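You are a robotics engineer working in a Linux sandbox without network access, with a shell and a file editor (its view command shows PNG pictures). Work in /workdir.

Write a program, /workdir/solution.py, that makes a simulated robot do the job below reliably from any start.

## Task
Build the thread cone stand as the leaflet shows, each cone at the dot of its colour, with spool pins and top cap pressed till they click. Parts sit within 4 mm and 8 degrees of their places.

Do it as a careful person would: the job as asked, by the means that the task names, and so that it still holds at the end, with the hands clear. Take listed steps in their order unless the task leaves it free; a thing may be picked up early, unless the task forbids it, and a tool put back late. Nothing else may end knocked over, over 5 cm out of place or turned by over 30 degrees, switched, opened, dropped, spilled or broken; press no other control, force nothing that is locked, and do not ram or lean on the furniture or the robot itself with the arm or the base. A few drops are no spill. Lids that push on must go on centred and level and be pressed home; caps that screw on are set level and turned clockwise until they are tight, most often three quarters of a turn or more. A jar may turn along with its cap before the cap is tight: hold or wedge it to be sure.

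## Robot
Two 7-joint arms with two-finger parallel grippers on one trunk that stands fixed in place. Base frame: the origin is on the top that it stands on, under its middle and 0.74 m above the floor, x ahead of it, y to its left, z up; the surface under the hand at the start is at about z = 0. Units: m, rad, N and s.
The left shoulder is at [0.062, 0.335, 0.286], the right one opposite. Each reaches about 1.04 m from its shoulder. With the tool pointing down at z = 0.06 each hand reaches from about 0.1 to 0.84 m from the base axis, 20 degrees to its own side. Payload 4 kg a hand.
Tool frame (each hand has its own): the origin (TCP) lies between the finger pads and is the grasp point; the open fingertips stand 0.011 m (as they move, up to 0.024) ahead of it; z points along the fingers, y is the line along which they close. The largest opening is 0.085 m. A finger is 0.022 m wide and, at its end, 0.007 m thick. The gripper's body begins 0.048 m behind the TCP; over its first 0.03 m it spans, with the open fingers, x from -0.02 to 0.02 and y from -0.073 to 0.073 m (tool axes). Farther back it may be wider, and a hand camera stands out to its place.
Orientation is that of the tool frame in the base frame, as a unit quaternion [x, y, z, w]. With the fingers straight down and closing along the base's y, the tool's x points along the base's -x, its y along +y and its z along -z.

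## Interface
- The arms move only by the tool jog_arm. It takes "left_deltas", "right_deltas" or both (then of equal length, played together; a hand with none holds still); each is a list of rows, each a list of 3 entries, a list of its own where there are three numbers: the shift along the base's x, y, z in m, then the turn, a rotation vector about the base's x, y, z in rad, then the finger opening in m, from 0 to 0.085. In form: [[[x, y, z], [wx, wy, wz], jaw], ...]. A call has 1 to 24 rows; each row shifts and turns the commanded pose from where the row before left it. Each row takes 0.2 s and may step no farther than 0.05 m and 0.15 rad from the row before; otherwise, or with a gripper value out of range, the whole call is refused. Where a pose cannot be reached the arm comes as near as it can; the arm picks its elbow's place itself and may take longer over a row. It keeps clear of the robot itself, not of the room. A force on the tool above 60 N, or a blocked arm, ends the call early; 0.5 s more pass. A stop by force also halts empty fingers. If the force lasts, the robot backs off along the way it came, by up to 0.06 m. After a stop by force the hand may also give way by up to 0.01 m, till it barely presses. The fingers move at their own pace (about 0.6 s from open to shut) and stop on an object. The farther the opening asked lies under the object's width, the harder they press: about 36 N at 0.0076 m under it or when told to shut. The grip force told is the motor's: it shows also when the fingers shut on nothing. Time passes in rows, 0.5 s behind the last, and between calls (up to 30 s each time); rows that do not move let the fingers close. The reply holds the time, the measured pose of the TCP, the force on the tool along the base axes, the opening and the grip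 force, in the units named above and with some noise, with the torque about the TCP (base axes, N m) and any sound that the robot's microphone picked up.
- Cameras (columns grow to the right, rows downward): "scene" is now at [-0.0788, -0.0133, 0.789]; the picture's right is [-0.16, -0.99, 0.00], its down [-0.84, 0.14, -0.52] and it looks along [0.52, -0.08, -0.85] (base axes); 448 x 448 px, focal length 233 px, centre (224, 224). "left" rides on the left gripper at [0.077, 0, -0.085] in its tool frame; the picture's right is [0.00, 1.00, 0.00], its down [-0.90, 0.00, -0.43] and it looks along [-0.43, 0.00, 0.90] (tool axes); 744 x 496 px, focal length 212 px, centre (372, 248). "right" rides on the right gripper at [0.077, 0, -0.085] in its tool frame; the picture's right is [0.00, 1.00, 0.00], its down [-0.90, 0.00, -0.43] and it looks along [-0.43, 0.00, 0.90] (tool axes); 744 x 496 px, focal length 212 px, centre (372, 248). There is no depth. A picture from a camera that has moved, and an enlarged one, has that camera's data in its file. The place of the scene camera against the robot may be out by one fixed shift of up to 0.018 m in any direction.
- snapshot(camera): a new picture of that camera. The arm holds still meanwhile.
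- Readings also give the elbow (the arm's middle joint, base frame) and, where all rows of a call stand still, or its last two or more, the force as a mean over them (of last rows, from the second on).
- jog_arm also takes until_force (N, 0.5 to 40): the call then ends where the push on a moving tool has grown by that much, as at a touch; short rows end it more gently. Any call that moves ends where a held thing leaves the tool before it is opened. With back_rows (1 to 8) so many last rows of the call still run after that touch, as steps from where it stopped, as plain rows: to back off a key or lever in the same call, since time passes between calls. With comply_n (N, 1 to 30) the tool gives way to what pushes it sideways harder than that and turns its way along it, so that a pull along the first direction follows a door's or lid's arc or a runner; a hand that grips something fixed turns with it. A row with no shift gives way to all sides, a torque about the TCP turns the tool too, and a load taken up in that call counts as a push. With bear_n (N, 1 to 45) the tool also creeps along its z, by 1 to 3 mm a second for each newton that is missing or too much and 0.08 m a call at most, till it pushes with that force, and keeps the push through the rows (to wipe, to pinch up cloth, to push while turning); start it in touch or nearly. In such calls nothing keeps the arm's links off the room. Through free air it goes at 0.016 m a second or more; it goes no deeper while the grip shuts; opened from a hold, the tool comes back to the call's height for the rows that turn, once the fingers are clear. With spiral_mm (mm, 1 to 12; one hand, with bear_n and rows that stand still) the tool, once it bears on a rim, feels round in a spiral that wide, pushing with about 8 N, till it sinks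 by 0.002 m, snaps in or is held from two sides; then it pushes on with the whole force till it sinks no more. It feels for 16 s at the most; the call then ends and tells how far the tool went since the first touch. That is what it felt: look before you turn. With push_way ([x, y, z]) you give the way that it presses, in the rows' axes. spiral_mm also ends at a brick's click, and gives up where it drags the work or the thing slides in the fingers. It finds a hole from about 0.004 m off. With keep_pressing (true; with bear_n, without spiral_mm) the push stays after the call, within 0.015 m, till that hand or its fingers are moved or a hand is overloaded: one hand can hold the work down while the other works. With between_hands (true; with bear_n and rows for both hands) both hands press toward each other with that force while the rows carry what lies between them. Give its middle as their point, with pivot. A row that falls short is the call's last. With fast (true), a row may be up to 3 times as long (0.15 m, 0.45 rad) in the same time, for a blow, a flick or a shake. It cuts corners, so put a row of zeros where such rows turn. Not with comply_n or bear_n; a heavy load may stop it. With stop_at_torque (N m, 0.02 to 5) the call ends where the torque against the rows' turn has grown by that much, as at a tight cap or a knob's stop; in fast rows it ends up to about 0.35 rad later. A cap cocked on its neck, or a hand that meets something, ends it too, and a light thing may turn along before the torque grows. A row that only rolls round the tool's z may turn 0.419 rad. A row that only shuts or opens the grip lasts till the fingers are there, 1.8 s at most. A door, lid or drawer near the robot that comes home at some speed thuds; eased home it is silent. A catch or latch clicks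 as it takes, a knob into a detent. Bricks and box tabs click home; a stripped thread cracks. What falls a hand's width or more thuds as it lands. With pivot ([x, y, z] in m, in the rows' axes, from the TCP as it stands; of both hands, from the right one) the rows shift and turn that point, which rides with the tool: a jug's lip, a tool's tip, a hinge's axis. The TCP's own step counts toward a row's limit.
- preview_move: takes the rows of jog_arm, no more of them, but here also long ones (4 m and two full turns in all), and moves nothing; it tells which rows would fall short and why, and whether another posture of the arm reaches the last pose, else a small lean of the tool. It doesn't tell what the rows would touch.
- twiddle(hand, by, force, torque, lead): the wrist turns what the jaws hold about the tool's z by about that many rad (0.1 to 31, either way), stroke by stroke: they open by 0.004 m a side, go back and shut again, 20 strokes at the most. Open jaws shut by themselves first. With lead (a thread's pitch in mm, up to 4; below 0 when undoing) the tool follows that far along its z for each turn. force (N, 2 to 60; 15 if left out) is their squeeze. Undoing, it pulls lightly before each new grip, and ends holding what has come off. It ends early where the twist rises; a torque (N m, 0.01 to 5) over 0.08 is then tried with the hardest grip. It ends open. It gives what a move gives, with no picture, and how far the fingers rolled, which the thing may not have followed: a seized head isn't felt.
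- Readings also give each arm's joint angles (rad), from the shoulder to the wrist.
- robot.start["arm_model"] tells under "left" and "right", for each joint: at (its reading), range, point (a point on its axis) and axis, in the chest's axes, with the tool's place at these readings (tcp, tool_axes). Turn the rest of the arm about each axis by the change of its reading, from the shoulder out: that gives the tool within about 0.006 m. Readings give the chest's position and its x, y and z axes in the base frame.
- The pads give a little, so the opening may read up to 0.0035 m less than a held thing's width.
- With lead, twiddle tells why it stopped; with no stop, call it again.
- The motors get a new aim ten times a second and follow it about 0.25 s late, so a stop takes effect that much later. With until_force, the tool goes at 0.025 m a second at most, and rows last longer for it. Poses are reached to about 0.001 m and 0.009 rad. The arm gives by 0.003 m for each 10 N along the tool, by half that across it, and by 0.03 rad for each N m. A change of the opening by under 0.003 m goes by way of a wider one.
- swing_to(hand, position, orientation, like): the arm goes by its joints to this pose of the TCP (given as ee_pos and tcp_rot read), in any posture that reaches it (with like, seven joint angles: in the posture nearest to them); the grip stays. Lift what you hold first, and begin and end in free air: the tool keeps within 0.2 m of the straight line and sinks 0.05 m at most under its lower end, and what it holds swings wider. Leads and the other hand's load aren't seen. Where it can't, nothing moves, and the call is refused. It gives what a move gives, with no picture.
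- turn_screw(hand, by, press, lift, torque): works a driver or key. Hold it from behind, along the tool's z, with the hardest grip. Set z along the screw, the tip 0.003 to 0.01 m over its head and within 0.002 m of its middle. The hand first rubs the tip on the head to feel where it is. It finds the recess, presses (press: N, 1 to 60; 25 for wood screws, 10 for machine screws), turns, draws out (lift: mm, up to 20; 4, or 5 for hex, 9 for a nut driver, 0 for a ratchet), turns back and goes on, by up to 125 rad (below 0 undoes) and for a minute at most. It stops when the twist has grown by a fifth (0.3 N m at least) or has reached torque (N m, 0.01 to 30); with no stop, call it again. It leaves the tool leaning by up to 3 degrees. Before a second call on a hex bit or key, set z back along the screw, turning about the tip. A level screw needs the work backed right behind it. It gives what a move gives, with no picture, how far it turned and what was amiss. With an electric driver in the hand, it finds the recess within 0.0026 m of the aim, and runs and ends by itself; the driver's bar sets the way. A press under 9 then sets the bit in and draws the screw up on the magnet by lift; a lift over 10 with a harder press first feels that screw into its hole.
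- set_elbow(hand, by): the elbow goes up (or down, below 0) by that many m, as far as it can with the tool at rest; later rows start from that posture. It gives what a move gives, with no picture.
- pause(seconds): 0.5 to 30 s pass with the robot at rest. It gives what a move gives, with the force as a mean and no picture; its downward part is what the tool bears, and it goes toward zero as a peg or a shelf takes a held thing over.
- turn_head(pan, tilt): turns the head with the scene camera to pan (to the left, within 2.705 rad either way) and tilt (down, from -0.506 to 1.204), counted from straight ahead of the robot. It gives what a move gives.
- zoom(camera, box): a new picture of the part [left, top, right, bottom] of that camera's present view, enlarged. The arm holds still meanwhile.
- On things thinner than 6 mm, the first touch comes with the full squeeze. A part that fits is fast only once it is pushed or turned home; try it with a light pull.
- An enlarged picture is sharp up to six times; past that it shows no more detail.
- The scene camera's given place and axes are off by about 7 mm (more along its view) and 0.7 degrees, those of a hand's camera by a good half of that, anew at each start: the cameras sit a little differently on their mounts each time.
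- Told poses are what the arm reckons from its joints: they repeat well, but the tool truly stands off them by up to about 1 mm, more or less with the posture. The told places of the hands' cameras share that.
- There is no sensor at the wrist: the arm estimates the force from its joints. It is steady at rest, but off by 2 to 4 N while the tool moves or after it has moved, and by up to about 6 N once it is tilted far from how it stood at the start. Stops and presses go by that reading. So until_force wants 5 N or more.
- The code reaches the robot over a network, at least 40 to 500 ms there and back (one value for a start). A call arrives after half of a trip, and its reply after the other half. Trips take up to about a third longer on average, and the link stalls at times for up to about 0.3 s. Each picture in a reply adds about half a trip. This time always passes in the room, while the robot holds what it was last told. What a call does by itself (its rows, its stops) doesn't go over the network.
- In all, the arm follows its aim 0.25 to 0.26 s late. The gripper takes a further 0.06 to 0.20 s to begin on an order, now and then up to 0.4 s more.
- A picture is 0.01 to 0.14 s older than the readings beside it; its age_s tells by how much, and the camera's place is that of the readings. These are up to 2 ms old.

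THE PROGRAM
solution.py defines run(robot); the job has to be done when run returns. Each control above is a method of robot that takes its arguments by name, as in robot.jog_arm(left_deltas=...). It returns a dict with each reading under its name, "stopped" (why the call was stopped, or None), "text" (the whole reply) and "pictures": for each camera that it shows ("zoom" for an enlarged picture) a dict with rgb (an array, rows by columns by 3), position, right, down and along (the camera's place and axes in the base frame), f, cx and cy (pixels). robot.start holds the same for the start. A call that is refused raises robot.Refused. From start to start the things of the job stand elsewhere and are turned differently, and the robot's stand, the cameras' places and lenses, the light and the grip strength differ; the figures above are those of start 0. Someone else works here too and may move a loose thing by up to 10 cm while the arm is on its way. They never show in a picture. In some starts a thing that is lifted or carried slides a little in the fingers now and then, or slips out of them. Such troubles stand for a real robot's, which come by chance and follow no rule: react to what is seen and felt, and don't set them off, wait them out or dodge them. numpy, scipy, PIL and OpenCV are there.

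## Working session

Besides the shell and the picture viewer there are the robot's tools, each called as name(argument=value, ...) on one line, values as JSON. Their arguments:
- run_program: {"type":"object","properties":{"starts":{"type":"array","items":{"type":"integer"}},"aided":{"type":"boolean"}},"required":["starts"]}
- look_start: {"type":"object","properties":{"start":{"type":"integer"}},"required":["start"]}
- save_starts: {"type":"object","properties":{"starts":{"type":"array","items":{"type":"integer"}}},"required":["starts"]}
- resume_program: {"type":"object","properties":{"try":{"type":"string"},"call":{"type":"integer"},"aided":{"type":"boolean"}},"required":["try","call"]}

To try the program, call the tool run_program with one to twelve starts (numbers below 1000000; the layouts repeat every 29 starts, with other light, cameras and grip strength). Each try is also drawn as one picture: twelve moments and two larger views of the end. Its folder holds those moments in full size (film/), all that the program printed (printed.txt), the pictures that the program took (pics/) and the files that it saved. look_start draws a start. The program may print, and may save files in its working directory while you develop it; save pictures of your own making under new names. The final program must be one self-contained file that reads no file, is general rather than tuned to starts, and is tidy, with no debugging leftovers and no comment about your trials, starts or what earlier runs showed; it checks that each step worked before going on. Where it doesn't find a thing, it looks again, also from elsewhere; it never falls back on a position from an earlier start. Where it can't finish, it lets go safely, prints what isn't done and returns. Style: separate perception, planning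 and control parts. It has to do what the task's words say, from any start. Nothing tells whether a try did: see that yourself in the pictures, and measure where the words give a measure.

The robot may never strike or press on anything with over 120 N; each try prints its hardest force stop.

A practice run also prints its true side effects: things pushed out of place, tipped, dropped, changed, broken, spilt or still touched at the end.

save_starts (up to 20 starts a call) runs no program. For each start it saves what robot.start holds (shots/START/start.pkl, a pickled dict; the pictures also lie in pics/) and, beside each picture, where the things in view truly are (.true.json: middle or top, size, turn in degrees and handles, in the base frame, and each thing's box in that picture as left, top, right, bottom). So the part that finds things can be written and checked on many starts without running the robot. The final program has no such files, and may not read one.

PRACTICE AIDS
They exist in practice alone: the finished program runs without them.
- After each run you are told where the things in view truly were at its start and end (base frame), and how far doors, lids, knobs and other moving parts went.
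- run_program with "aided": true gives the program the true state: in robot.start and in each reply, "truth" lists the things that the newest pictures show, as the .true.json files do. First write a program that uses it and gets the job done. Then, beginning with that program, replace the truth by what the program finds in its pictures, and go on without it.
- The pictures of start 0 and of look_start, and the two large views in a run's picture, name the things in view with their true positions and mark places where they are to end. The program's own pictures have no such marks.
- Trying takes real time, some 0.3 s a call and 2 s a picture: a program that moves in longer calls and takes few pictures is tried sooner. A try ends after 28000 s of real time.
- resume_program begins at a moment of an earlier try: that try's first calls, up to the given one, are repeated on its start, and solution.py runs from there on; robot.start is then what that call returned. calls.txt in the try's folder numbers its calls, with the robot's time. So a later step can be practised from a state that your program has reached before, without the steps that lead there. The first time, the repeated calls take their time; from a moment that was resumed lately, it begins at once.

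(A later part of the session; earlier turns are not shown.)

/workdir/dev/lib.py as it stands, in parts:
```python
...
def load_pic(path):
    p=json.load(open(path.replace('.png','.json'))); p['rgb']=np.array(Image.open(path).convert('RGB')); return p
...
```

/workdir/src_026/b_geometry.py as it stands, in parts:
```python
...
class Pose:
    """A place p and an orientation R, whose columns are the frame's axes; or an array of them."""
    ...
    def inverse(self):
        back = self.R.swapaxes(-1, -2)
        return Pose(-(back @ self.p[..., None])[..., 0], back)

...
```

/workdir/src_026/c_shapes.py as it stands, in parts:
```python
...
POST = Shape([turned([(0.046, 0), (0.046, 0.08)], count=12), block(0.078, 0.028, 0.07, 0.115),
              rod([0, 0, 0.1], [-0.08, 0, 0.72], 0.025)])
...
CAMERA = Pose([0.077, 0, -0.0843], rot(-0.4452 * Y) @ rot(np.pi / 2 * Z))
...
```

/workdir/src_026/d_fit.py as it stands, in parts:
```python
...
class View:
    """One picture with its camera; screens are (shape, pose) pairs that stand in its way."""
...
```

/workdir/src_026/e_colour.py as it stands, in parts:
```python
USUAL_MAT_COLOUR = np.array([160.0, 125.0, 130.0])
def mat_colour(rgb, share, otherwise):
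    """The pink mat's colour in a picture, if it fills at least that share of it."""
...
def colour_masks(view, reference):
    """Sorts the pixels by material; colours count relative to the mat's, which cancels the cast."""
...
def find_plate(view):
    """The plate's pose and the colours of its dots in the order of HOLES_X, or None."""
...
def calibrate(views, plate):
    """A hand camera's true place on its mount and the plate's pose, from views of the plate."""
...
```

run_program(starts=[20,21,22,23,24,25,26,27,28,75])

```text
start 20: the program ran to its end; ended at 754 s after 454 calls; force stops 0; side effects: none; picture: runs/027_start20/film.png
truly, at the start (base frame, m): cone holder middle [0.174, 0.167, 0.023], turned -40.0 degrees; yellow thread cone middle [0.49, -0.209, 0.062], turned -155.0 degrees; cone holder middle [0.265, 0.339, 0.02], turned -143.0 degrees; red thread cone middle [0.365, -0.376, 0.06], turned -64.0 degrees; cone holder middle [0.151, -0.316, 0.02], turned -90.0 degrees; green thread cone middle [0.356, 0.246, 0.062], turned 111.0 degrees; cone holder middle [0.34, -0.228, 0.023], turned 26.0 degrees; blue thread cone middle [0.485, 0.18, 0.062], turned -22.0 degrees; lower mast middle [0.451, 0.005, 0.059], turned -90.0 degrees; mast joiner middle [0.248, 0.145, 0.03], turned -106.0 degrees; upper mast middle [0.451, -0.045, 0.058], turned -90.0 degrees; thread guide bar middle [0.216, -0.02, 0.011], turned -88.0 degrees; spool pin middle [0.451, 0.105, 0.051], turned -90.0 degrees; spool pin middle [0.451, 0.055, 0.051], turned -90.0 degrees; spool pin middle [0.451, -0.095, 0.051], turned -90.0 degrees; spool pin middle [0.451, -0.145, 0.051], turned -90.0 degrees
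truly, at the end (base frame, m): cone holder middle [0.331, 0.099, 0.041], turned -71.0 degrees; yellow thread cone middle [0.332, 0.099, 0.08], turned -110.0 degrees; cone holder middle [0.331, -0.138, 0.041], turned 112.0 degrees; red thread cone middle [0.331, 0.03, 0.08], turned -19.0 degrees; cone holder middle [0.331, -0.067, 0.041], turned -1.0 degrees; green thread cone middle [0.331, -0.066, 0.08], turned 81.0 degrees; cone holder middle [0.331, 0.029, 0.041], turned 41.0 degrees; blue thread cone middle [0.331, -0.137, 0.08], turned -112.0 degrees; lower mast middle [0.331, -0.02, 0.077], turned -90.0 degrees; mast joiner middle [0.331, -0.02, 0.131], turned 179.0 degrees; upper mast middle [0.331, -0.02, 0.184], turned -91.0 degrees; thread guide bar middle [0.331, -0.02, 0.223], turned -91.0 degrees; spool pin middle [0.331, 0.098, 0.049], turned -75.0 degrees; spool pin middle [0.331, 0.028, 0.049], turned -75.0 degrees; spool pin middle [0.331, -0.067, 0.049], turned -75.0 degrees; spool pin middle [0.331, -0.138, 0.049], turned -90.0 degrees
The stand is built.

start 21: the program ran to its end; ended at 992 s after 517 calls; force stops 0; side effects: none; picture: runs/027_start21/film.png
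truly, at the start (base frame, m): cone holder middle [0.119, -0.024, 0.017], turned 72.0 degrees; yellow thread cone middle [0.502, -0.207, 0.062], turned 10.0 degrees; cone holder middle [0.381, 0.225, 0.023], turned 81.0 degrees; red thread cone middle [0.419, -0.346, 0.062], turned 76.0 degrees; cone holder middle [0.43, -0.264, 0.023], turned 100.0 degrees; green thread cone middle [0.391, 0.344, 0.059], turned -24.0 degrees; cone holder middle [0.278, -0.332, 0.023], turned 158.0 degrees; blue thread cone middle [0.471, 0.168, 0.062], turned -104.0 degrees; lower mast middle [0.451, 0.005, 0.059], turned -90.0 degrees; mast joiner middle [0.232, 0.198, 0.03], turned -59.0 degrees; upper mast middle [0.451, -0.045, 0.058], turned -90.0 degrees; thread guide bar middle [0.22, -0.087, 0.011], turned 106.0 degrees; spool pin middle [0.451, 0.105, 0.051], turned -90.0 degrees; spool pin middle [0.451, 0.055, 0.051], turned -90.0 degrees; spool pin middle [0.451, -0.095, 0.051], turned -90.0 degrees; spool pin middle [0.451, -0.145, 0.051], turned -90.0 degrees
truly, at the end (base frame, m): yellow thread cone middle [0.332, 0.098, 0.08], turned 40.0 degrees; red thread cone middle [0.332, 0.03, 0.08], turned 135.0 degrees; cone holder middle [0.332, -0.067, 0.041], turned 85.0 degrees; green thread cone middle [0.332, -0.067, 0.08], turned -129.0 degrees; cone holder middle [0.331, -0.137, 0.041], turned 173.0 degrees; blue thread cone middle [0.331, -0.137, 0.08], turned -144.0 degrees; lower mast middle [0.331, -0.02, 0.077], turned 179.0 degrees; mast joiner middle [0.331, -0.02, 0.131], turned -92.0 degrees; upper mast middle [0.331, -0.02, 0.184], turned -92.0 degrees; thread guide bar middle [0.331, -0.019, 0.223], turned 88.0 degrees; spool pin middle [0.331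, -0.068, 0.049], turned -119.0 degrees; spool pin middle [0.331, -0.138, 0.049], turned -104.0 degrees; top cap middle [0.331, -0.019, 0.238], turned 167.0 degrees
Trouble: the spool pin slipped out of the fingers.
The stand is built.

start 22: the program ran to its end; ended at 2453 s after 1260 calls; force stops 0; side effects: none; picture: runs/027_start22/film.png
truly, at the start (base frame, m): cone holder middle [0.235, 0.272, 0.023], turned -81.0 degrees; yellow thread cone middle [0.441, -0.348, 0.062], turned -103.0 degrees; cone holder middle [0.3, 0.333, 0.021], turned 132.0 degrees; red thread cone middle [0.305, -0.427, 0.056], turned -141.0 degrees; cone holder middle [0.179, -0.326, 0.023], turned 85.0 degrees; green thread cone middle [0.411, 0.275, 0.062], turned -90.0 degrees; cone holder middle [0.16, -0.136, 0.022], turned 165.0 degrees; blue thread cone middle [0.439, 0.174, 0.062], turned 2.0 degrees; lower mast middle [0.451, 0.005, 0.059], turned -90.0 degrees; mast joiner middle [0.507, 0.24, 0.03], turned -163.0 degrees; upper mast middle [0.451, -0.045, 0.058], turned -90.0 degrees; thread guide bar middle [0.149, 0.091, 0.009], turned -104.0 degrees; spool pin middle [0.451, 0.105, 0.051], turned -90.0 degrees; spool pin middle [0.451, 0.055, 0.051], turned -90.0 degrees; spool pin middle [0.451, -0.095, 0.051], turned -90.0 degrees; spool pin middle [0.451, -0.145, 0.051], turned -90.0 degrees
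truly, at the end (base frame, m): cone holder middle [0.331, 0.099, 0.041], turned -81.0 degrees; yellow thread cone middle [0.441, -0.348, 0.062], turned -103.0 degrees; cone holder middle [0.331, 0.028, 0.041], turned 17.0 degrees; red thread cone middle [0.305, -0.427, 0.056], turned -141.0 degrees; cone holder middle [0.332, -0.067, 0.041], turned 148.0 degrees; green thread cone middle [0.411, 0.275, 0.062], turned -90.0 degrees; cone holder middle [0.159, -0.136, 0.022], turned 166.0 degrees; blue thread cone middle [0.439, 0.174, 0.062], turned 2.0 degrees; lower mast middle [0.451, 0.005, 0.059], turned -90.0 degrees; mast joiner middle [0.507, 0.24, 0.03], turned -163.0 degrees; upper mast middle [0.451, -0.045, 0.058], turned -90.0 degrees; thread guide bar middle [0.148, 0.091, 0.009], turned -104.0 degrees; spool pin middle [0.331, -0.067, 0.049], turned 134.0 degrees; spool pin middle [0.331, -0.138, 0.049], turned -90.0 degrees; top cap middle [0.11, -0.24, 0.01], turned 162.0 degrees
Trouble: the spool pin did not go in.
Trouble: the seat of the spool pin was not made out.
Trouble: the spool pin did not go in.
Trouble: the seat of the spool pin was not made out.
Trouble: the spool pin did not go in.
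Trouble: the spool pin did not go in.
Trouble: the spool pin did not go in.
Trouble: the spool pin did not go in.
solution.py:1194: RuntimeWarning: divide by zero encountered in scalar divide
  elif new.rating + 0.1 * np.log(new.scale / old.scale) > old.rating or new.rating > 0.7:
Trouble: the spool pin was not picked up.
Trouble: the cone holder was not picked up.
Trouble: the cone holder was not picked up.
Trouble: the cone holder was not picked up.
Trouble: the cone holder was not picked up.
Trouble: the cone holder was not picked up.
Trouble: the cone holder was not picked up.
Stopped: the cone holder was not picked up.
Not in place: cone holder, yellow cone, red cone, green cone, blue cone, lower mast, mast joiner, upper mast, guide bar, top cap.

start 23: the program ran to its end; ended at 782 s after 434 calls; force stops 0; side effects: none; picture: runs/027_start23/film.png
truly, at the start (base frame, m): cone holder middle [0.217, 0.274, 0.023], turned -64.0 degrees; yellow thread cone middle [0.416, -0.129, 0.062], turned -114.0 degrees; cone holder middle [0.268, 0.358, 0.023], turned 176.0 degrees; red thread cone middle [0.334, -0.235, 0.062], turned -121.0 degrees; cone holder middle [0.185, -0.192, 0.023], turned -65.0 degrees; green thread cone middle [0.223, 0.479, 0.056], turned -152.0 degrees; cone holder middle [0.464, -0.21, 0.023], turned 25.0 degrees; blue thread cone middle [0.374, 0.308, 0.062], turned -164.0 degrees; lower mast middle [0.451, 0.105, 0.059], turned -90.0 degrees; mast joiner middle [0.504, 0.096, 0.03], turned -171.0 degrees; upper mast middle [0.451, 0.055, 0.058], turned -90.0 degrees; thread guide bar middle [0.171, 0.099, 0.011], turned 54.0 degrees; spool pin middle [0.451, 0.205, 0.051], turned -90.0 degrees; spool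 pin middle [0.451, 0.155, 0.051], turned -90.0 degrees; spool pin middle [0.451, 0.005, 0.051], turned -90.0 degrees; spool pin middle [0.451, -0.045, 0.051], turned -90.0 degrees
truly, at the end (base frame, m): yellow thread cone middle [0.332, 0.197, 0.08], turned -69.0 degrees; red thread cone middle [0.331, 0.127, 0.08], turned -91.0 degrees; cone holder middle [0.331, 0.031, 0.041], turned -35.0 degrees; green thread cone middle [0.331, 0.03, 0.08], turned 103.0 degrees; cone holder middle [0.331, -0.039, 0.041], turned 25.0 degrees; blue thread cone middle [0.332, -0.039, 0.08], turned 151.0 degrees; lower mast middle [0.331, 0.08, 0.077], turned -1.0 degrees; mast joiner middle [0.331, 0.08, 0.131], turned 178.0 degrees; upper mast middle [0.331, 0.08, 0.184], turned -92.0 degrees; thread guide bar middle [0.331, 0.08, 0.223], turned 88.0 degrees; spool pin middle [0.331, 0.032, 0.049], turned -91.0 degrees; spool pin middle [0.331, -0.038, 0.049], turned -91.0 degrees; top cap middle [0.331, 0.08, 0.238], turned 117.0 degrees
The stand is built.

start 24: the program ran to its end; ended at 876 s after 468 calls; force stops 0; side effects: none; picture: runs/027_start24/film.png
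truly, at the start (base frame, m): cone holder middle [0.411, 0.081, 0.023], turned 171.0 degrees; yellow thread cone middle [0.419, -0.227, 0.062], turned -17.0 degrees; cone holder middle [0.509, 0.114, 0.023], turned -67.0 degrees; red thread cone middle [0.327, -0.309, 0.062], turned 168.0 degrees; cone holder middle [0.393, -0.39, 0.017], turned 125.0 degrees; green thread cone middle [0.256, 0.366, 0.056], turned 90.0 degrees; cone holder middle [0.243, -0.344, 0.023], turned 43.0 degrees; blue thread cone middle [0.384, 0.21, 0.062], turned -1.0 degrees; lower mast middle [0.451, 0.005, 0.059], turned -90.0 degrees; mast joiner middle [0.228, 0.221, 0.03], turned 38.0 degrees; upper mast middle [0.451, -0.045, 0.058], turned -90.0 degrees; thread guide bar middle [0.22, -0.051, 0.011], turned 73.0 degrees; spool pin middle [0.451, 0.105, 0.051], turned -90.0 degrees; spool pin middle [0.451, 0.055, 0.051], turned -90.0 degrees; spool pin middle [0.451, -0.095, 0.051], turned -90.0 degrees; spool pin middle [0.451, -0.145, 0.051], turned -90.0 degrees
truly, at the end (base frame, m): yellow thread cone middle [0.332, 0.098, 0.08], turned 28.0 degrees; red thread cone middle [0.332, 0.029, 0.08], turned -115.0 degrees; green thread cone middle [0.331, -0.066, 0.08], turned 32.0 degrees; blue thread cone middle [0.332, -0.137, 0.08], turned -1.0 degrees; lower mast middle [0.331, -0.02, 0.077], turned -91.0 degrees; mast joiner middle [0.331, -0.02, 0.131], turned -1.0 degrees; thread guide bar middle [0.331, -0.02, 0.223], turned 88.0 degrees; top cap middle [0.331, -0.02, 0.238], turned 91.0 degrees
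The stand is built.

start 25: the program ran to its end; ended at 844 s after 479 calls; force stops 0; side effects: none; picture: runs/027_start25/film.png
truly, at the start (base frame, m): cone holder middle [0.175, 0.241, 0.023], turned -78.0 degrees; yellow thread cone middle [0.498, -0.196, 0.062], turned -21.0 degrees; cone holder middle [0.491, 0.366, 0.023], turned -134.0 degrees; red thread cone middle [0.388, -0.353, 0.056], turned 135.0 degrees; cone holder middle [0.259, -0.296, 0.017], turned -115.0 degrees; green thread cone middle [0.326, 0.4, 0.062], turned -36.0 degrees; cone holder middle [0.264, -0.156, 0.023], turned -154.0 degrees; blue thread cone middle [0.466, 0.285, 0.062], turned -90.0 degrees; lower mast middle [0.451, 0.105, 0.059], turned -90.0 degrees; mast joiner middle [0.413, 0.215, 0.03], turned 106.0 degrees; upper mast middle [0.451, 0.055, 0.058], turned -90.0 degrees; thread guide bar middle [0.179, 0.065, 0.011], turned 69.0 degrees; spool pin middle [0.451, 0.205, 0.051], turned -90.0 degrees; spool pin middle [0.451, 0.155, 0.051], turned -90.0 degrees; spool pin middle [0.451, 0.005, 0.051], turned -90.0 degrees; spool pin middle [0.451, -0.045, 0.051], turned -90.0 degrees
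truly, at the end (base frame, m): yellow thread cone middle [0.332, 0.199, 0.08], turned 40.0 degrees; red thread cone middle [0.331, 0.128, 0.08], turned -150.0 degrees; green thread cone middle [0.331, 0.03, 0.08], turned -112.0 degrees; blue thread cone middle [0.331, -0.039, 0.08], turned -150.0 degrees; lower mast middle [0.331, 0.08, 0.077], turned -91.0 degrees; mast joiner middle [0.331, 0.08, 0.131], turned 88.0 degrees; thread guide bar middle [0.332, 0.08, 0.223], turned 87.0 degrees; top cap middle [0.331, 0.08, 0.238], turned -124.0 degrees
The stand is built.

start 26: the program ran to its end; ended at 877 s after 450 calls; force stops 0; side effects: none; picture: runs/027_start26/film.png
truly, at the start (base frame, m): cone holder middle [0.212, 0.086, 0.023], turned 37.0 degrees; yellow thread cone middle [0.493, -0.261, 0.062], turned 142.0 degrees; cone holder middle [0.273, 0.265, 0.023], turned 58.0 degrees; red thread cone middle [0.263, -0.424, 0.056], turned -133.0 degrees; cone holder middle [0.249, -0.146, 0.023], turned -91.0 degrees; green thread cone middle [0.386, 0.289, 0.062], turned -117.0 degrees; cone holder middle [0.47, -0.377, 0.02], turned 26.0 degrees; blue thread cone middle [0.474, 0.176, 0.062], turned -87.0 degrees; lower mast middle [0.451, 0.005, 0.059], turned -90.0 degrees; mast joiner middle [0.497, 0.37, 0.01], turned 169.0 degrees; upper mast middle [0.451, -0.045, 0.058], turned -90.0 degrees; thread guide bar middle [0.104, 0.105, 0.005], turned -84.0 degrees; spool pin middle [0.451, 0.105, 0.051], turned -90.0 degrees; spool pin middle [0.451, 0.055, 0.051], turned -90.0 degrees; spool pin middle [0.451, -0.095, 0.051], turned -90.0 degrees; spool pin middle [0.451, -0.145, 0.051], turned -90.0 degrees
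truly, at the end (base frame, m): yellow thread cone middle [0.331, 0.099, 0.08], turned -173.0 degrees; red thread cone middle [0.331, 0.03, 0.08], turned -43.0 degrees; green thread cone middle [0.331, -0.067, 0.08], turned 138.0 degrees; blue thread cone middle [0.33, -0.136, 0.08], turned 48.0 degrees; mast joiner middle [0.331, -0.02, 0.131], turned 90.0 degrees; upper mast middle [0.331, -0.02, 0.184], turned -90.0 degrees; thread guide bar middle [0.331, -0.02, 0.223], turned -90.0 degrees; top cap middle [0.331, -0.02, 0.238], turned 158.0 degrees
The stand is built.

start 27: the program ran to its end; ended at 826 s after 450 calls; force stops 0; side effects: none; picture: runs/027_start27/film.png
truly, at the start (base frame, m): cone holder middle [0.179, 0.38, 0.017], turned -11.0 degrees; yellow thread cone middle [0.443, -0.209, 0.062], turned -143.0 degrees; cone holder middle [0.09, 0.116, 0.017], turned -151.0 degrees; red thread cone middle [0.412, -0.312, 0.062], turned -161.0 degrees; cone holder middle [0.166, -0.364, 0.021], turned 80.0 degrees; green thread cone middle [0.399, 0.4, 0.056], turned -122.0 degrees; cone holder middle [0.195, -0.264, 0.023], turned 135.0 degrees; blue thread cone middle [0.471, 0.169, 0.062], turned -176.0 degrees; lower mast middle [0.451, 0.005, 0.059], turned -90.0 degrees; mast joiner middle [0.224, 0.298, 0.03], turned -65.0 degrees; upper mast middle [0.451, -0.045, 0.058], turned -90.0 degrees; thread guide bar middle [0.241, -0.027, 0.011], turned -89.0 degrees; spool pin middle [0.451, 0.105, 0.051], turned -90.0 degrees; spool pin middle [0.451, 0.055, 0.051], turned -90.0 degrees; spool pin middle [0.451, -0.095, 0.051], turned -90.0 degrees; spool pin middle [0.451, -0.145, 0.051], turned -90.0 degrees
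truly, at the end (base frame, m): cone holder middle [0.49, 0.268, 0.023], turned 27.0 degrees; yellow thread cone middle [0.443, -0.209, 0.062], turned -143.0 degrees; cone holder middle [0.331, 0.099, 0.041], turned 163.0 degrees; red thread cone middle [0.412, -0.312, 0.062], turned -161.0 degrees; cone holder middle [0.331, -0.067, 0.041], turned -161.0 degrees; green thread cone middle [0.399, 0.4, 0.056], turned -122.0 degrees; cone holder middle [0.331, 0.029, 0.041], turned -166.0 degrees; blue thread cone middle [0.471, 0.169, 0.062], turned -176.0 degrees; mast joiner middle [0.224, 0.298, 0.03], turned -65.0 degrees; thread guide bar middle [0.241, -0.027, 0.011], turned -90.0 degrees
Trouble: the cone holder slipped out of the fingers.
Trouble: the seat of the cone holder was not made out.
Trouble: the seat of the cone holder was not made out.
Trouble: the seat of the cone holder was not made out.
Trouble: the seat of the cone holder was not made out.
Trouble: the seat of the cone holder was not made out.
Trouble: the seat of the cone holder was not made out.
Stopped: the seat of the cone holder was not made out.
Not in place: cone holder, yellow cone, red cone, green cone, blue cone, lower mast, mast joiner, upper mast, guide bar, top cap.

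start 28: the program ran to its end; ended at 838 s after 483 calls; force stops 0; side effects: none; picture: runs/027_start28/film.png
truly, at the start (base frame, m): cone holder middle [0.116, 0.09, 0.017], turned -23.0 degrees; yellow thread cone middle [0.487, -0.249, 0.062], turned -14.0 degrees; cone holder middle [0.298, 0.334, 0.021], turned -168.0 degrees; red thread cone middle [0.326, -0.439, 0.056], turned 2.0 degrees; cone holder middle [0.468, -0.352, 0.023], turned 120.0 degrees; green thread cone middle [0.373, 0.283, 0.062], turned -76.0 degrees; cone holder middle [0.197, -0.432, 0.017], turned 91.0 degrees; blue thread cone middle [0.47, 0.212, 0.062], turned -5.0 degrees; lower mast middle [0.451, 0.005, 0.059], turned -90.0 degrees; mast joiner middle [0.111, 0.032, 0.024], turned -45.0 degrees; upper mast middle [0.451, -0.045, 0.058], turned -90.0 degrees; thread guide bar middle [0.216, -0.02, 0.011], turned -88.0 degrees; spool pin middle [0.451, 0.105, 0.051], turned -90.0 degrees; spool pin middle [0.451, 0.055, 0.051], turned -90.0 degrees; spool pin middle [0.451, -0.095, 0.051], turned -90.0 degrees; spool pin middle [0.451, -0.145, 0.051], turned -90.0 degrees
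truly, at the end (base frame, m): yellow thread cone middle [0.331, 0.099, 0.08], turned 30.0 degrees; red thread cone middle [0.331, 0.029, 0.08], turned 77.0 degrees; cone holder middle [0.331, -0.067, 0.041], turned 179.0 degrees; green thread cone middle [0.331, -0.068, 0.08], turned -61.0 degrees; cone holder middle [0.331, -0.138, 0.041], turned -142.0 degrees; blue thread cone middle [0.331, -0.138, 0.08], turned -65.0 degrees; lower mast middle [0.331, -0.02, 0.077], turned -90.0 degrees; mast joiner middle [0.331, -0.019, 0.131], turned -180.0 degrees; upper mast middle [0.331, -0.019, 0.184], turned 0.0 degrees; thread guide bar middle [0.331, -0.019, 0.223], turned -89.0 degrees; spool pin middle [0.331, -0.068, 0.049], turned -106.0 degrees; spool pin middle [0.331, -0.137, 0.049], turned -90.0 degrees; top cap middle [0.331, -0.019, 0.238], turned -85.0 degrees
The stand is built.

start 75: the program ran to its end; ended at 833 s after 515 calls; force stops 0; side effects: none; picture: runs/027_start75/film.png
truly, at the start (base frame, m): cone holder middle [0.538, -0.199, 0.017], turned -80.0 degrees; yellow thread cone middle [0.852, 0.184, 0.062], turned 81.0 degrees; cone holder middle [0.532, 0.196, 0.023], turned -100.0 degrees; red thread cone middle [0.875, 0.033, 0.062], turned -179.0 degrees; cone holder middle [0.857, -0.177, 0.017], turned 39.0 degrees; green thread cone middle [0.258, 0.114, 0.059], turned 97.0 degrees; cone holder middle [0.6, -0.195, 0.017], turned -77.0 degrees; blue thread cone middle [0.416, 0.151, 0.062], turned -151.0 degrees; lower mast middle [0.595, 0.151, 0.059], turned 0.0 degrees; mast joiner middle [0.63, 0.106, 0.03], turned -72.0 degrees; upper mast middle [0.645, 0.151, 0.058], turned 0.0 degrees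; thread guide bar middle [0.62, -0.084, 0.011], turned 2.0 degrees; spool pin middle [0.495, 0.151, 0.051], turned 0.0 degrees; spool pin middle [0.545, 0.151, 0.051], turned 0.0 degrees; spool pin middle [0.695, 0.151, 0.051], turned 0.0 degrees; spool pin middle [0.745, 0.151, 0.051], turned 0.0 degrees
truly, at the end (base frame, m): cone holder middle [0.669, 0.031, 0.041], turned -34.0 degrees; yellow thread cone middle [0.502, 0.031, 0.08], turned 21.0 degrees; red thread cone middle [0.573, 0.031, 0.08], turned -104.0 degrees; green thread cone middle [0.669, 0.032, 0.08], turned 112.0 degrees; blue thread cone middle [0.739, 0.031, 0.08], turned -151.0 degrees; lower mast middle [0.62, 0.031, 0.077], turned 0.0 degrees; mast joiner middle [0.62, 0.031, 0.131], turned -90.0 degrees; upper mast middle [0.62, 0.031, 0.184], turned 0.0 degrees; thread guide bar middle [0.619, 0.031, 0.223], turned 0.0 degrees; spool pin middle [0.668, 0.031, 0.049], turned -1.0 degrees; top cap middle [0.619, 0.031, 0.238], turned 77.0 degrees
Trouble: the seat of the yellow cone was not made out.
Trouble: the seat of the yellow cone was not made out.
The stand is built.
```

```bash
cd /workdir; ls runs/027_start22 runs/027_start27; ls runs/027_start22/pics | wc -l; ls runs/027_start27/pics | wc -l; head -c 600 runs/027_start27/calls.txt; echo; cat dev/fits.py | head -50; cat dev/lib.py | head -60; ls runs/027_start27/pics | grep png | tail -75 | tr '\n' ' '
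```

```text
runs/027_start22:
calls.txt
film
film.png
pics
printed.txt
solution.py

runs/027_start27:
calls.txt
film
film.png
pics
printed.txt
solution.py
702
242
1 1.0 s set_elbow
2 3.5 s jog_arm
3 4.9 s set_elbow
4 7.5 s jog_arm
5 8.7 s turn_head
6 9.0 s snapshot
7 9.4 s zoom
8 9.8 s zoom
9 10.2 s zoom
10 10.6 s zoom
11 11.0 s zoom
12 11.3 s zoom
13 11.7 s zoom
14 12.0 s zoom
15 12.4 s zoom
16 13.5 s preview_move
17 19.0 s jog_arm
18 20.2 s jog_arm
19 20.4 s preview_move
20 23.5 s jog_arm
21 23.8 s zoom
22 24.2 s snapshot
23 24.7 s preview_move
24 29.5 s jog_arm
25 29.7 s zoom
26 30.1 s snapshot
27 30.6 s preview_move
28 32.5 s jog_arm
29 32.8 s zoom
30 33.1 s snapshot
31 34.1 s preview_move
32 38.2 s jog_arm
33 38.4 s zoom
34 38.8 s snapshot
35 39.9 
"""usage: fits.py RUN v1 v2 ... : shows the logged fits of these views (blue: start, green: result)"""
from lib import *
get,metas,fits=run_views(sys.argv[1])
S={x.name:x.shape for x in [PIN,LOWER_MAST,UPPER_MAST]+LOOSE_PARTS}; S.update(plate=PLATE,board=BOARD,peg=BAR_WITH_PEG)
ims=[]
for a in sys.argv[2:]:
    n=int(a.rstrip('r')); v=get(n); img=v.rgb.copy()
    for f in fits:
        if f[0]==n and not a.endswith('r'): draw(v,[(S[f[2]],Pose(f[5],f[6]))],img)
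    cv2.putText(img,str(n),(5,22),0,0.7,(255,255,0),2); ims.append(img)
k=len(ims); montage(ims,min(k,2) if k<5 else 3,'/workdir/m1.png',1.0 if k<5 else 0.67)
import glob, json, pickle, sys, os
for _f in sorted(glob.glob('/workdir/src/[a-y]_*.py')):
    exec(compile(open(_f).read(), _f, 'exec'))
from PIL import Image
np.set_printoptions(precision=4,suppress=True,linewidth=170)
def load_pic(path):
    p=json.load(open(path.replace('.png','.json'))); p['rgb']=np.array(Image.open(path).convert('RGB')); return p
def draw(view,items,img=None,col=(0,255,0),up=1):
    img=cv2.resize(view.rgb,None,fx=up,fy=up,interpolation=cv2.INTER_CUBIC) if img is None else img
    for shape,pose in items:
        P,_=shape.edges(pose.to_local(view.pose.p),5/view.scale(pose.p)/up)
        for u in (view.project(pose.to_world(P))+.5)*up-.5:
            if np.abs(u).max()<5000: cv2.circle(img,(int(round(u[0]*16)),int(round(u[1]*16))),12,col,-1,cv2.LINE_AA,4)
    return img
def montage(ims,cols,path,scale=1.0):
    h=max(i.shape[0] for i in ims); w=max(i.shape[1] for i in ims)
    W=np.zeros((h*((len(ims)+cols-1)//cols),w*cols,3),np.uint8)
    for k,i in enumerate(ims): W[k//cols*h:k//cols*h+i.shape[0],k%cols*w:k%cols*w+i.shape[1]]=i
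    if scale!=1: W=cv2.resize(W,None,fx=scale,fy=scale,interpolation=cv2.INTER_AREA)
    Image.fromarray(W).save(path)

def run_views(run):
    """the views of a traced run, rebuilt"""
    run=glob.glob(f'/workdir/runs/{run}' if 'start' in run else f'/workdir/runs/{run}_*')[0]; s=int(run.split('start')[-1])
    metas,fits=pickle.load(open(run+'/trace.pkl','rb'))[:2]
    files=[f for f in sorted(glob.glob(run+'/pics/*.png'),key=lambda f:int(os.path.basename(f).split('_')[0])) if not os.path.basename(f).startswith('000')]
    d=pickle.load(open('/workdir/shots/0/start.pkl','rb'))
    if os.path.exists(run+'/start.pkl'): d=pickle.load(open(run+'/start.pkl','rb'))
    chains={a:Chain(d['arm_model'][a],Pose(d['chest position'],np.array(d['chest axes']).T)) for a in('left','right')}
    def get(i):
        m=metas[i]; v=View(load_pic(files[i]),Pose(*m['mount']) if m['mount'] else Pose(),[(POST,Pose())])
        for side,(p,R,w,q) in m['arms'].items():
            v.screens+=[(finger_shape(round(w*1000)),Pose(p,R))]
            v.screens+=[] if side==m['cam'] else [(WRIST,Pose(p,R)),(chains[side].links(q),Pose())]
        v.masks=colour_masks(v,m['mat']); v.meta=m; v.file=files[i]
        return v
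    return get,metas,fits
def th(t): return f'{t.kind.name}({t.middle[0]:.3f},{t.middle[1]:.3f},{t.middle[2]:.3f} T{np.degrees(t.pose.tilt):.0f} r{t.rating:.2f})'
182_zoom.png 190_zoom.png 196_zoom.png 207_left.png 208_zoom.png 220_right.png 221_zoom.png 229_zoom.png 235_zoom.png 238_right.png 239_zoom.png 245_right.png 246_zoom.png 255_right.png 259_right.png 260_zoom.png 263_right.png 264_zoom.png 272_zoom.png 275_zoom.png 283_zoom.png 293_left.png 294_zoom.png 297_left.png 298_zoom.png 306_zoom.png 310_zoom.png 313_zoom.png 316_zoom.png 320_zoom.png 323_zoom.png 327_zoom.png 333_zoom.png 336_zoom.png 340_zoom.png 350_zoom.png 353_left.png 354_zoom.png 357_left.png 358_zoom.png 366_zoom.png 369_zoom.png 372_zoom.png 375_zoom.png 379_zoom.png 382_zoom.png 386_zoom.png 389_zoom.png 392_zoom.png 396_zoom.png 405_zoom.png 408_left.png 409_zoom.png 412_left.png 413_zoom.png 420_zoom.png 423_zoom.png 427_zoom.png 430_zoom.png 434_zoom.png 437_zoom.png 440_zoom.png 443_zoom.png 446_zoom.png 451_zoom.png 459_zoom.png 462_left.png 463_zoom.png 466_left.png 467_zoom.png 475_zoom.png 478_zoom.png 481_zoom.png 484_zoom.png 488_zoom.png 
```

View /workdir/runs/027_start27/film.png

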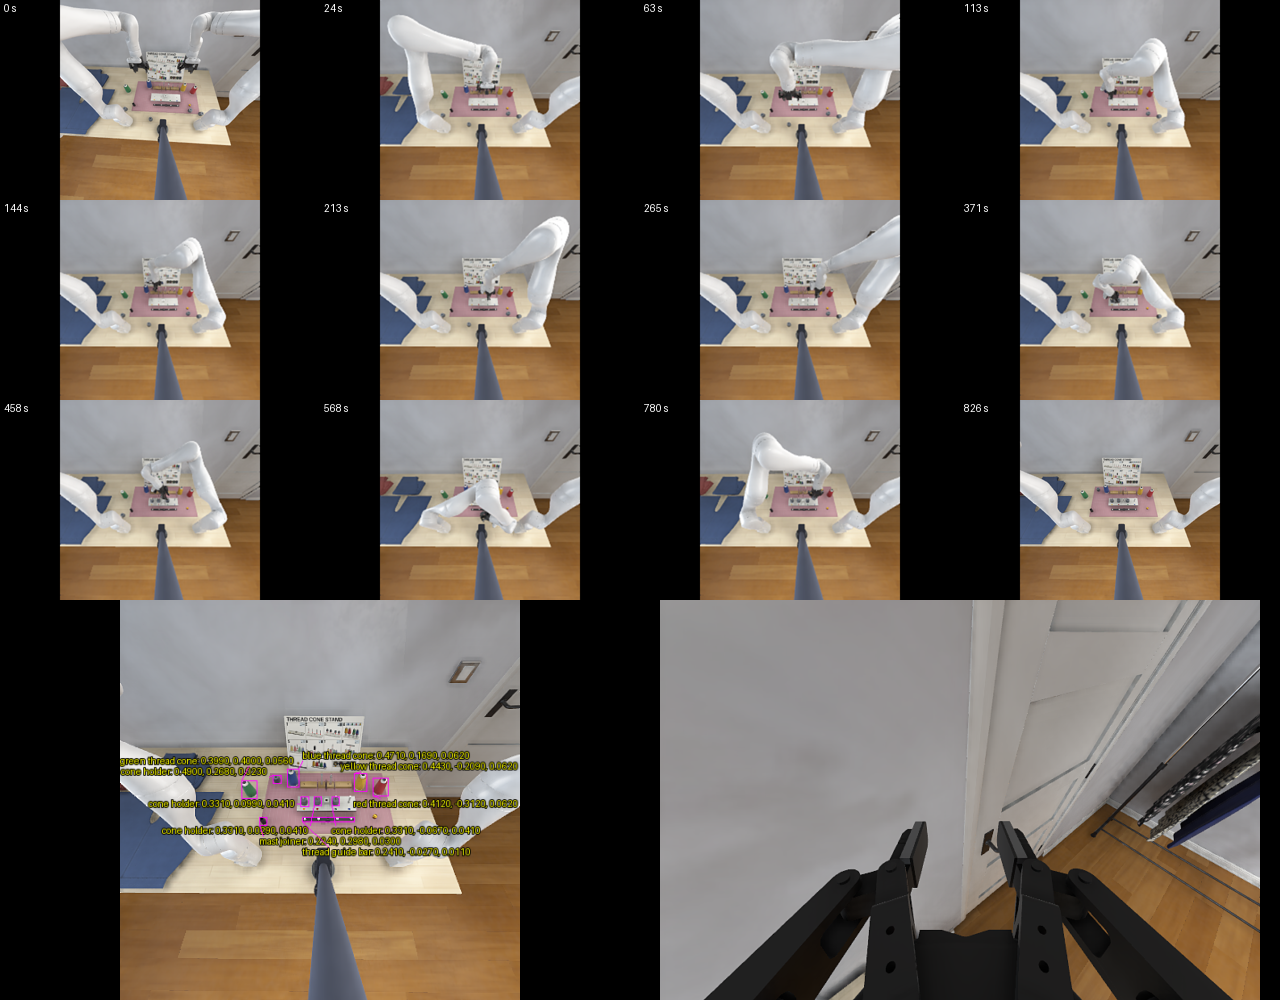

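View /workdir/runs/027_start22/film.png

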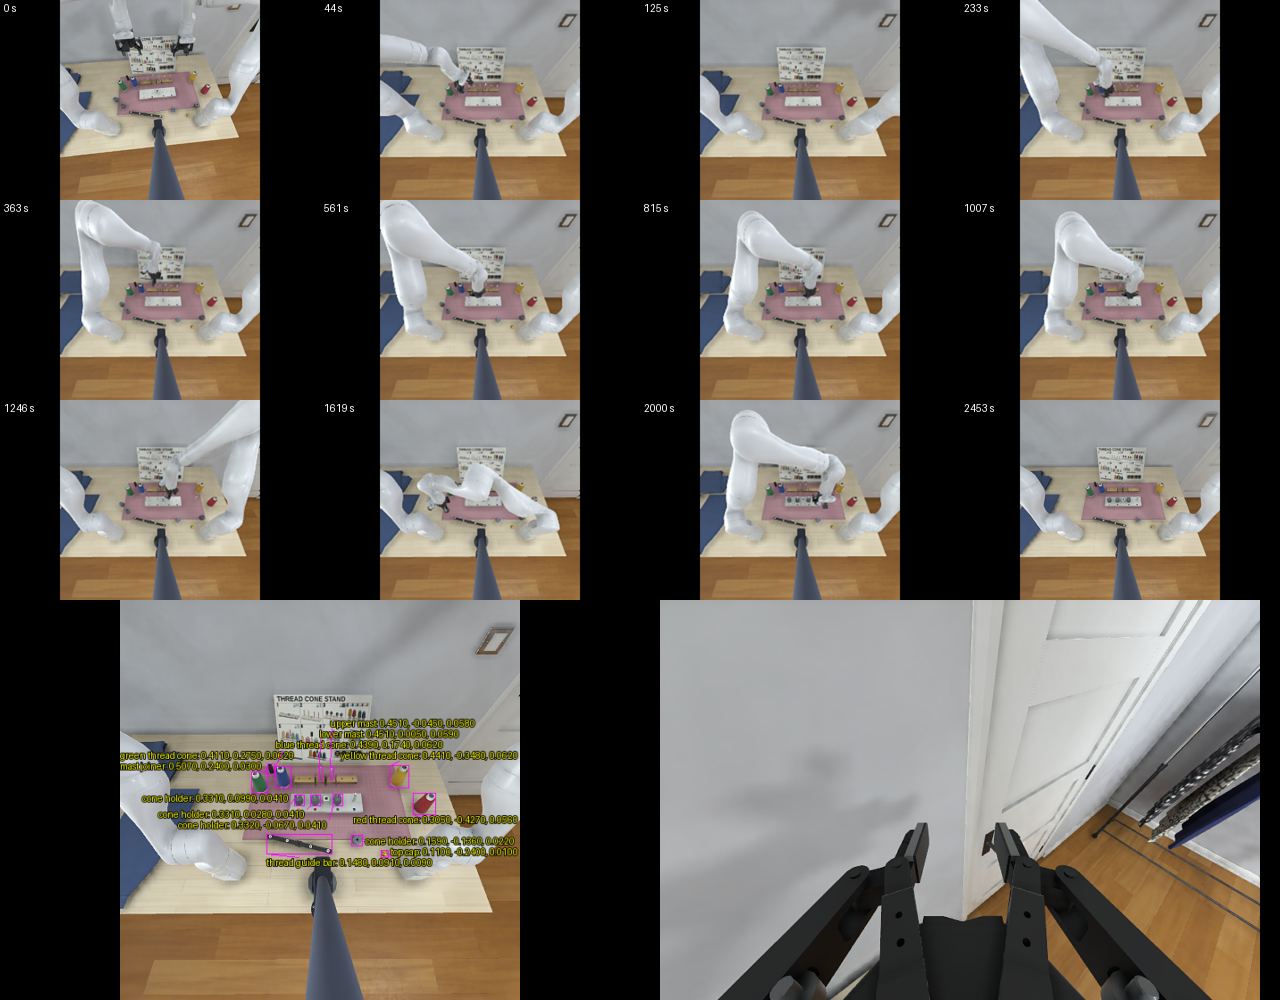

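```bash
cd /workdir; cat > dev/mm.py <<'E'
import sys,glob,os,cv2,numpy as np
run,out,cols,sc=sys.argv[1],sys.argv[2],int(sys.argv[3]),float(sys.argv[4])
ims=[]
for n in sys.argv[5:]:
    f=glob.glob(f'/workdir/runs/{run}/pics/{int(n):03d}_*.png')[0]
    im=cv2.imread(f); im=cv2.resize(im,(744,496)); cv2.putText(im,os.path.basename(f)[:-4],(5,30),0,1,(0,255,255),2); ims.append(cv2.resize(im,None,fx=sc,fy=sc,interpolation=cv2.INTER_AREA))
while len(ims)%cols: ims.append(ims[0]*0)
cv2.imwrite(out,np.vstack([np.hstack(ims[i:i+cols]) for i in range(0,len(ims),cols)]))
E
python3 dev/mm.py 027_start27 m1.png 3 0.6 293 298 306 310 313 316 320 323 327 366 369 420; ls runs/027_start22/pics | grep png | sed 's/.png//' | sort -n | tr '\n' ' ' | sed 's/_zoom/z/g;s/_left/L/g;s/_right/R/g;s/_scene/S/g'; echo; ls runs/027_start75/pics | grep png | sed 's/.png//' | sort -n | tr '\n' ' ' | sed 's/_zoom/z/g;s/_left/L/g;s/_right/R/g;s/_scene/S/g'
```

```text
000L 000R 000S 007S 008z 009z 010z 011z 012z 013z 014z 015z 016z 023z 024L 028z 030L 033z 034L 038z 039L 045z 046L 058z 059R 064z 065R 069z 070R 074R 093L 097L 098z 112z 159z 168z 171z 174z 177z 182z 191z 194z 213z 216L 217z 231z 274z 283z 286z 289z 292z 297z 305z 308z 351z 360z 363L 364z 376z 406z 409L 410z 423z 465z 475z 516z 525z 528z 531z 534z 576z 584z 587L 588z 591L 592z 595L 598L 599z 602L 603z 608L 609z 612L 615L 616z 619L 622L 623z 626L 638R 639z 643R 646R 647z 650R 651z 663z 672z 675R 676z 679R 682R 685R 686z 689R 692R 693z 698R 708L 709z 712L 713z 719L 720z 725L 728L 731L 734L 735z 739L 740z 743L 746L 749L 750z 753L 754z 757L 758z 761L 764L 765z 768L 769z 772L 773z 776L 780L 797R 798z 801R 802z 806R 807z 811R 815R 819R 822R 823z 826R 827z 839z 846z 849R 850z 853R 854z 862z 867z 880L 881z 884L 885z 889L 890z 894L 895z 903z 908z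 918R 919z 922R 939L 940z 943L 944z 956R 957z 960R 961z 968z 973z 982L 983z 986L 987z 990L 991z 995L 996z 999L 1000z 1003L 1004z 1007L 1008z 1011L 1012z 1015L 1016z 1019L 1020z 1023L 1024z 1027L 1028z 1031L 1032z 1035L 1036z 1039L 1040z 1043L 1044z 1047L 1048z 1051L 1052z 1055L 1056z 1060L 1061z 1064L 1065z 1068L 1069z 1072L 1073z 1076L 1077z 1080L 1081z 1084L 1085z 1088L 1089z 1092L 1093z 1096L 1097z 1100L 1101z 1104L 1105z 1108L 1109z 1112L 1113z 1116L 1117z 1120L 1121z 1125L 1126z 1129L 1130z 1133L 1134z 1137L 1138z 1141L 1142z 1145L 1146z 1149L 1150z 1153L 1154z 1157L 1158z 1161L 1162z 1165L 1166z 1169L 1170z 1173L 1174z 1177L 1178z 1181L 1182z 1185L 1186z 1190L 1191z 1194L 1195z 1198L 1199z 1202L 1203z 1206L 1207z 1210L 1211z 1214L 1215z 1218L 1219z 1222L 1223z 1226L 1227z 1230L 1231z 1234L 1235z 1238L 1239z 1242L 1243z 1246L 1247z 1250L 1251z 1254L 1255z 1258L 1259z 1263L 1264z 1267L 1268z 1271L 1272z 1275L 1276z 1279L 1280z 1283L 1284z 1287L 1288z 1291L 1292z 1295L 1296z 1299L 1300z 1303L 1304z 1307L 1308z 1311L 1312z 1315L 1316z 1319L 1320z 
000L 000R 000S 007S 008z 009z 010z 011z 012z 013z 014z 015z 016z 022z 023L 027z 028L 031z 032L 041z 042R 046z 047R 050z 051R 055R 056z 071z 081z 085R 086z 101z 112z 116R 117z 132z 142z 146R 147z 160z 170z 173R 174z 178R 179z 186z 192z 195R 196z 199R 200z 208z 214z 217R 218z 221R 222z 230z 235z 239R 240z 243R 244z 253z 258z 262R 263z 267R 270R 273R 274z 278R 279z 286z 295R 296z 299R 300z 308z 311z 314z 317z 321z 324z 327z 330z 333z 338z 346z 349R 350z 354R 355z 362z 367z 371R 372z 375R 376z 384z 389z 393R 394z 397R 398z 405z 411z 414R 415z 418R 419z 426z 432z 435R 436z 448z 456z 459R 460z 468L 469z 477z 483z 490R 491z 504z 510z 513R 514z 517R 518z 526z 532z 535R 536z 539R 540z 549z 557z 560z 
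```

View /workdir/m1.png

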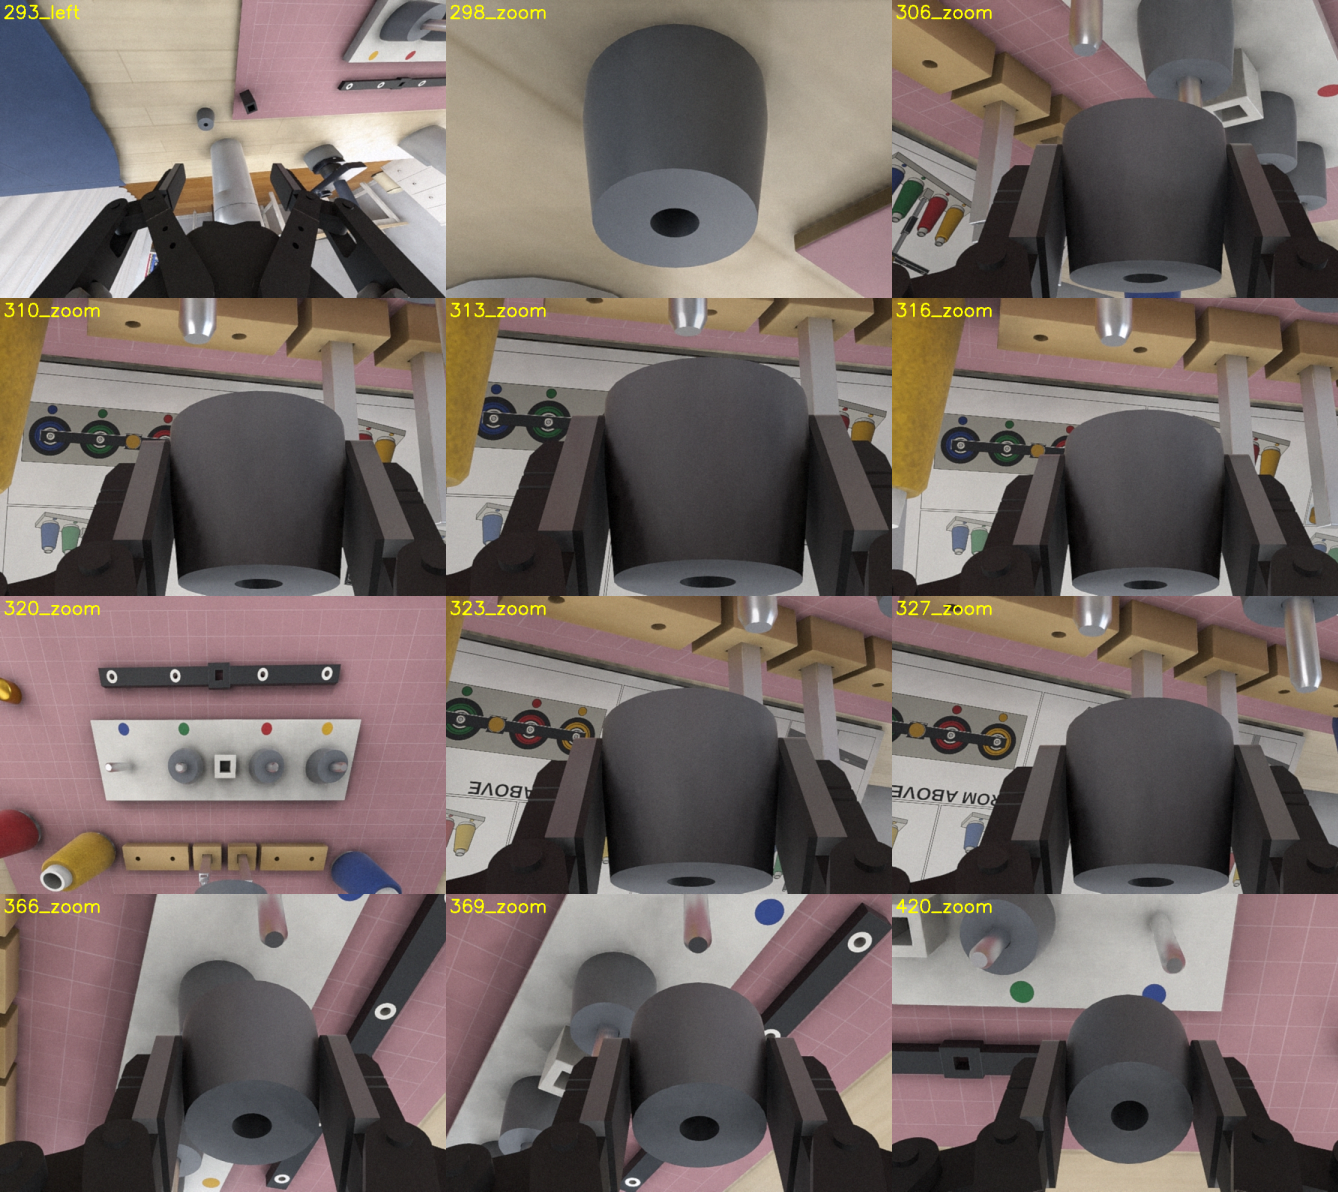

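```bash
cd /workdir; cat > dev/re.py.tmp <<'E'
E
rm dev/re.py.tmp; cat > dev/redo.py <<'E'
from lib import *
def pic(run,n): return load_pic(glob.glob(f'/workdir/runs/{run}/pics/{n:03d}_*.png')[0])
def mount_of(run,zs,wide):
    mat=mat_colour(pic(run,wide)['rgb'],0.01,USUAL_MAT_COLOUR)
    vs=[View(pic(run,n)) for n in zs]
    for v in vs: v.masks=colour_masks(v,mat)
    f=find_plate(vs[0]) or find_plate(vs[-1])
    return calibrate(vs,f[0]),mat
def view(run,n,mount,mat):
    v=View(pic(run,n),mount,[(POST,Pose())]); v.masks=colour_masks(v,mat); v.tool=v.told@CAMERA.inverse(); return v
E
ls runs/027_start27/pics | grep png | sed 's/.png//' | sort -n | head -80| tr '\n' ' ' | sed 's/_zoom/z/g;s/_left/L/g;s/_right/R/g;s/_scene/S/g'; cat runs/027_start27/pics/310_zoom.json | head -c 600; python3 dev/mm.py 027_start22 m1.png 4 0.45 98 112 159 168 171 174 177 182 191 194 213 217 231 274 283 286; python3 dev/mm.py 027_start22 m2.png 4 0.45 982 983 986 987 990 991 995 996 999 1000 1003 1004
```

```text
000L 000R 000S 007S 008z 009z 010z 011z 012z 013z 014z 015z 016z 023z 024L 029z 030L 033z 034L 038z 039L 048z 049R 054z 055R 058z 059R 063R 064z 079z 089z 093R 094z 108z 118z 122R 123z 137z 146z 150R 151z 164z 174z 177R 178z 181R 182z 190z 196z 207L 208z 220R 221z 229z 235z 238R 239z 245R 246z 255R 259R 260z 263R 264z 272z 275z 283z 293L 294z 297L 298z 306z 310z 313z 316z 320z 323z 327z 333z 336z {"position": [0.2133, -0.1548, 0.1361], "right": [-0.2621, 0.9651, -0.0002], "down": [0.3167, 0.0861, 0.9446], "along": [0.9116, 0.2475, -0.3282], "f": 963.3, "cx": 394.0, "cy": 177.4, "age_s": 0.023}
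```

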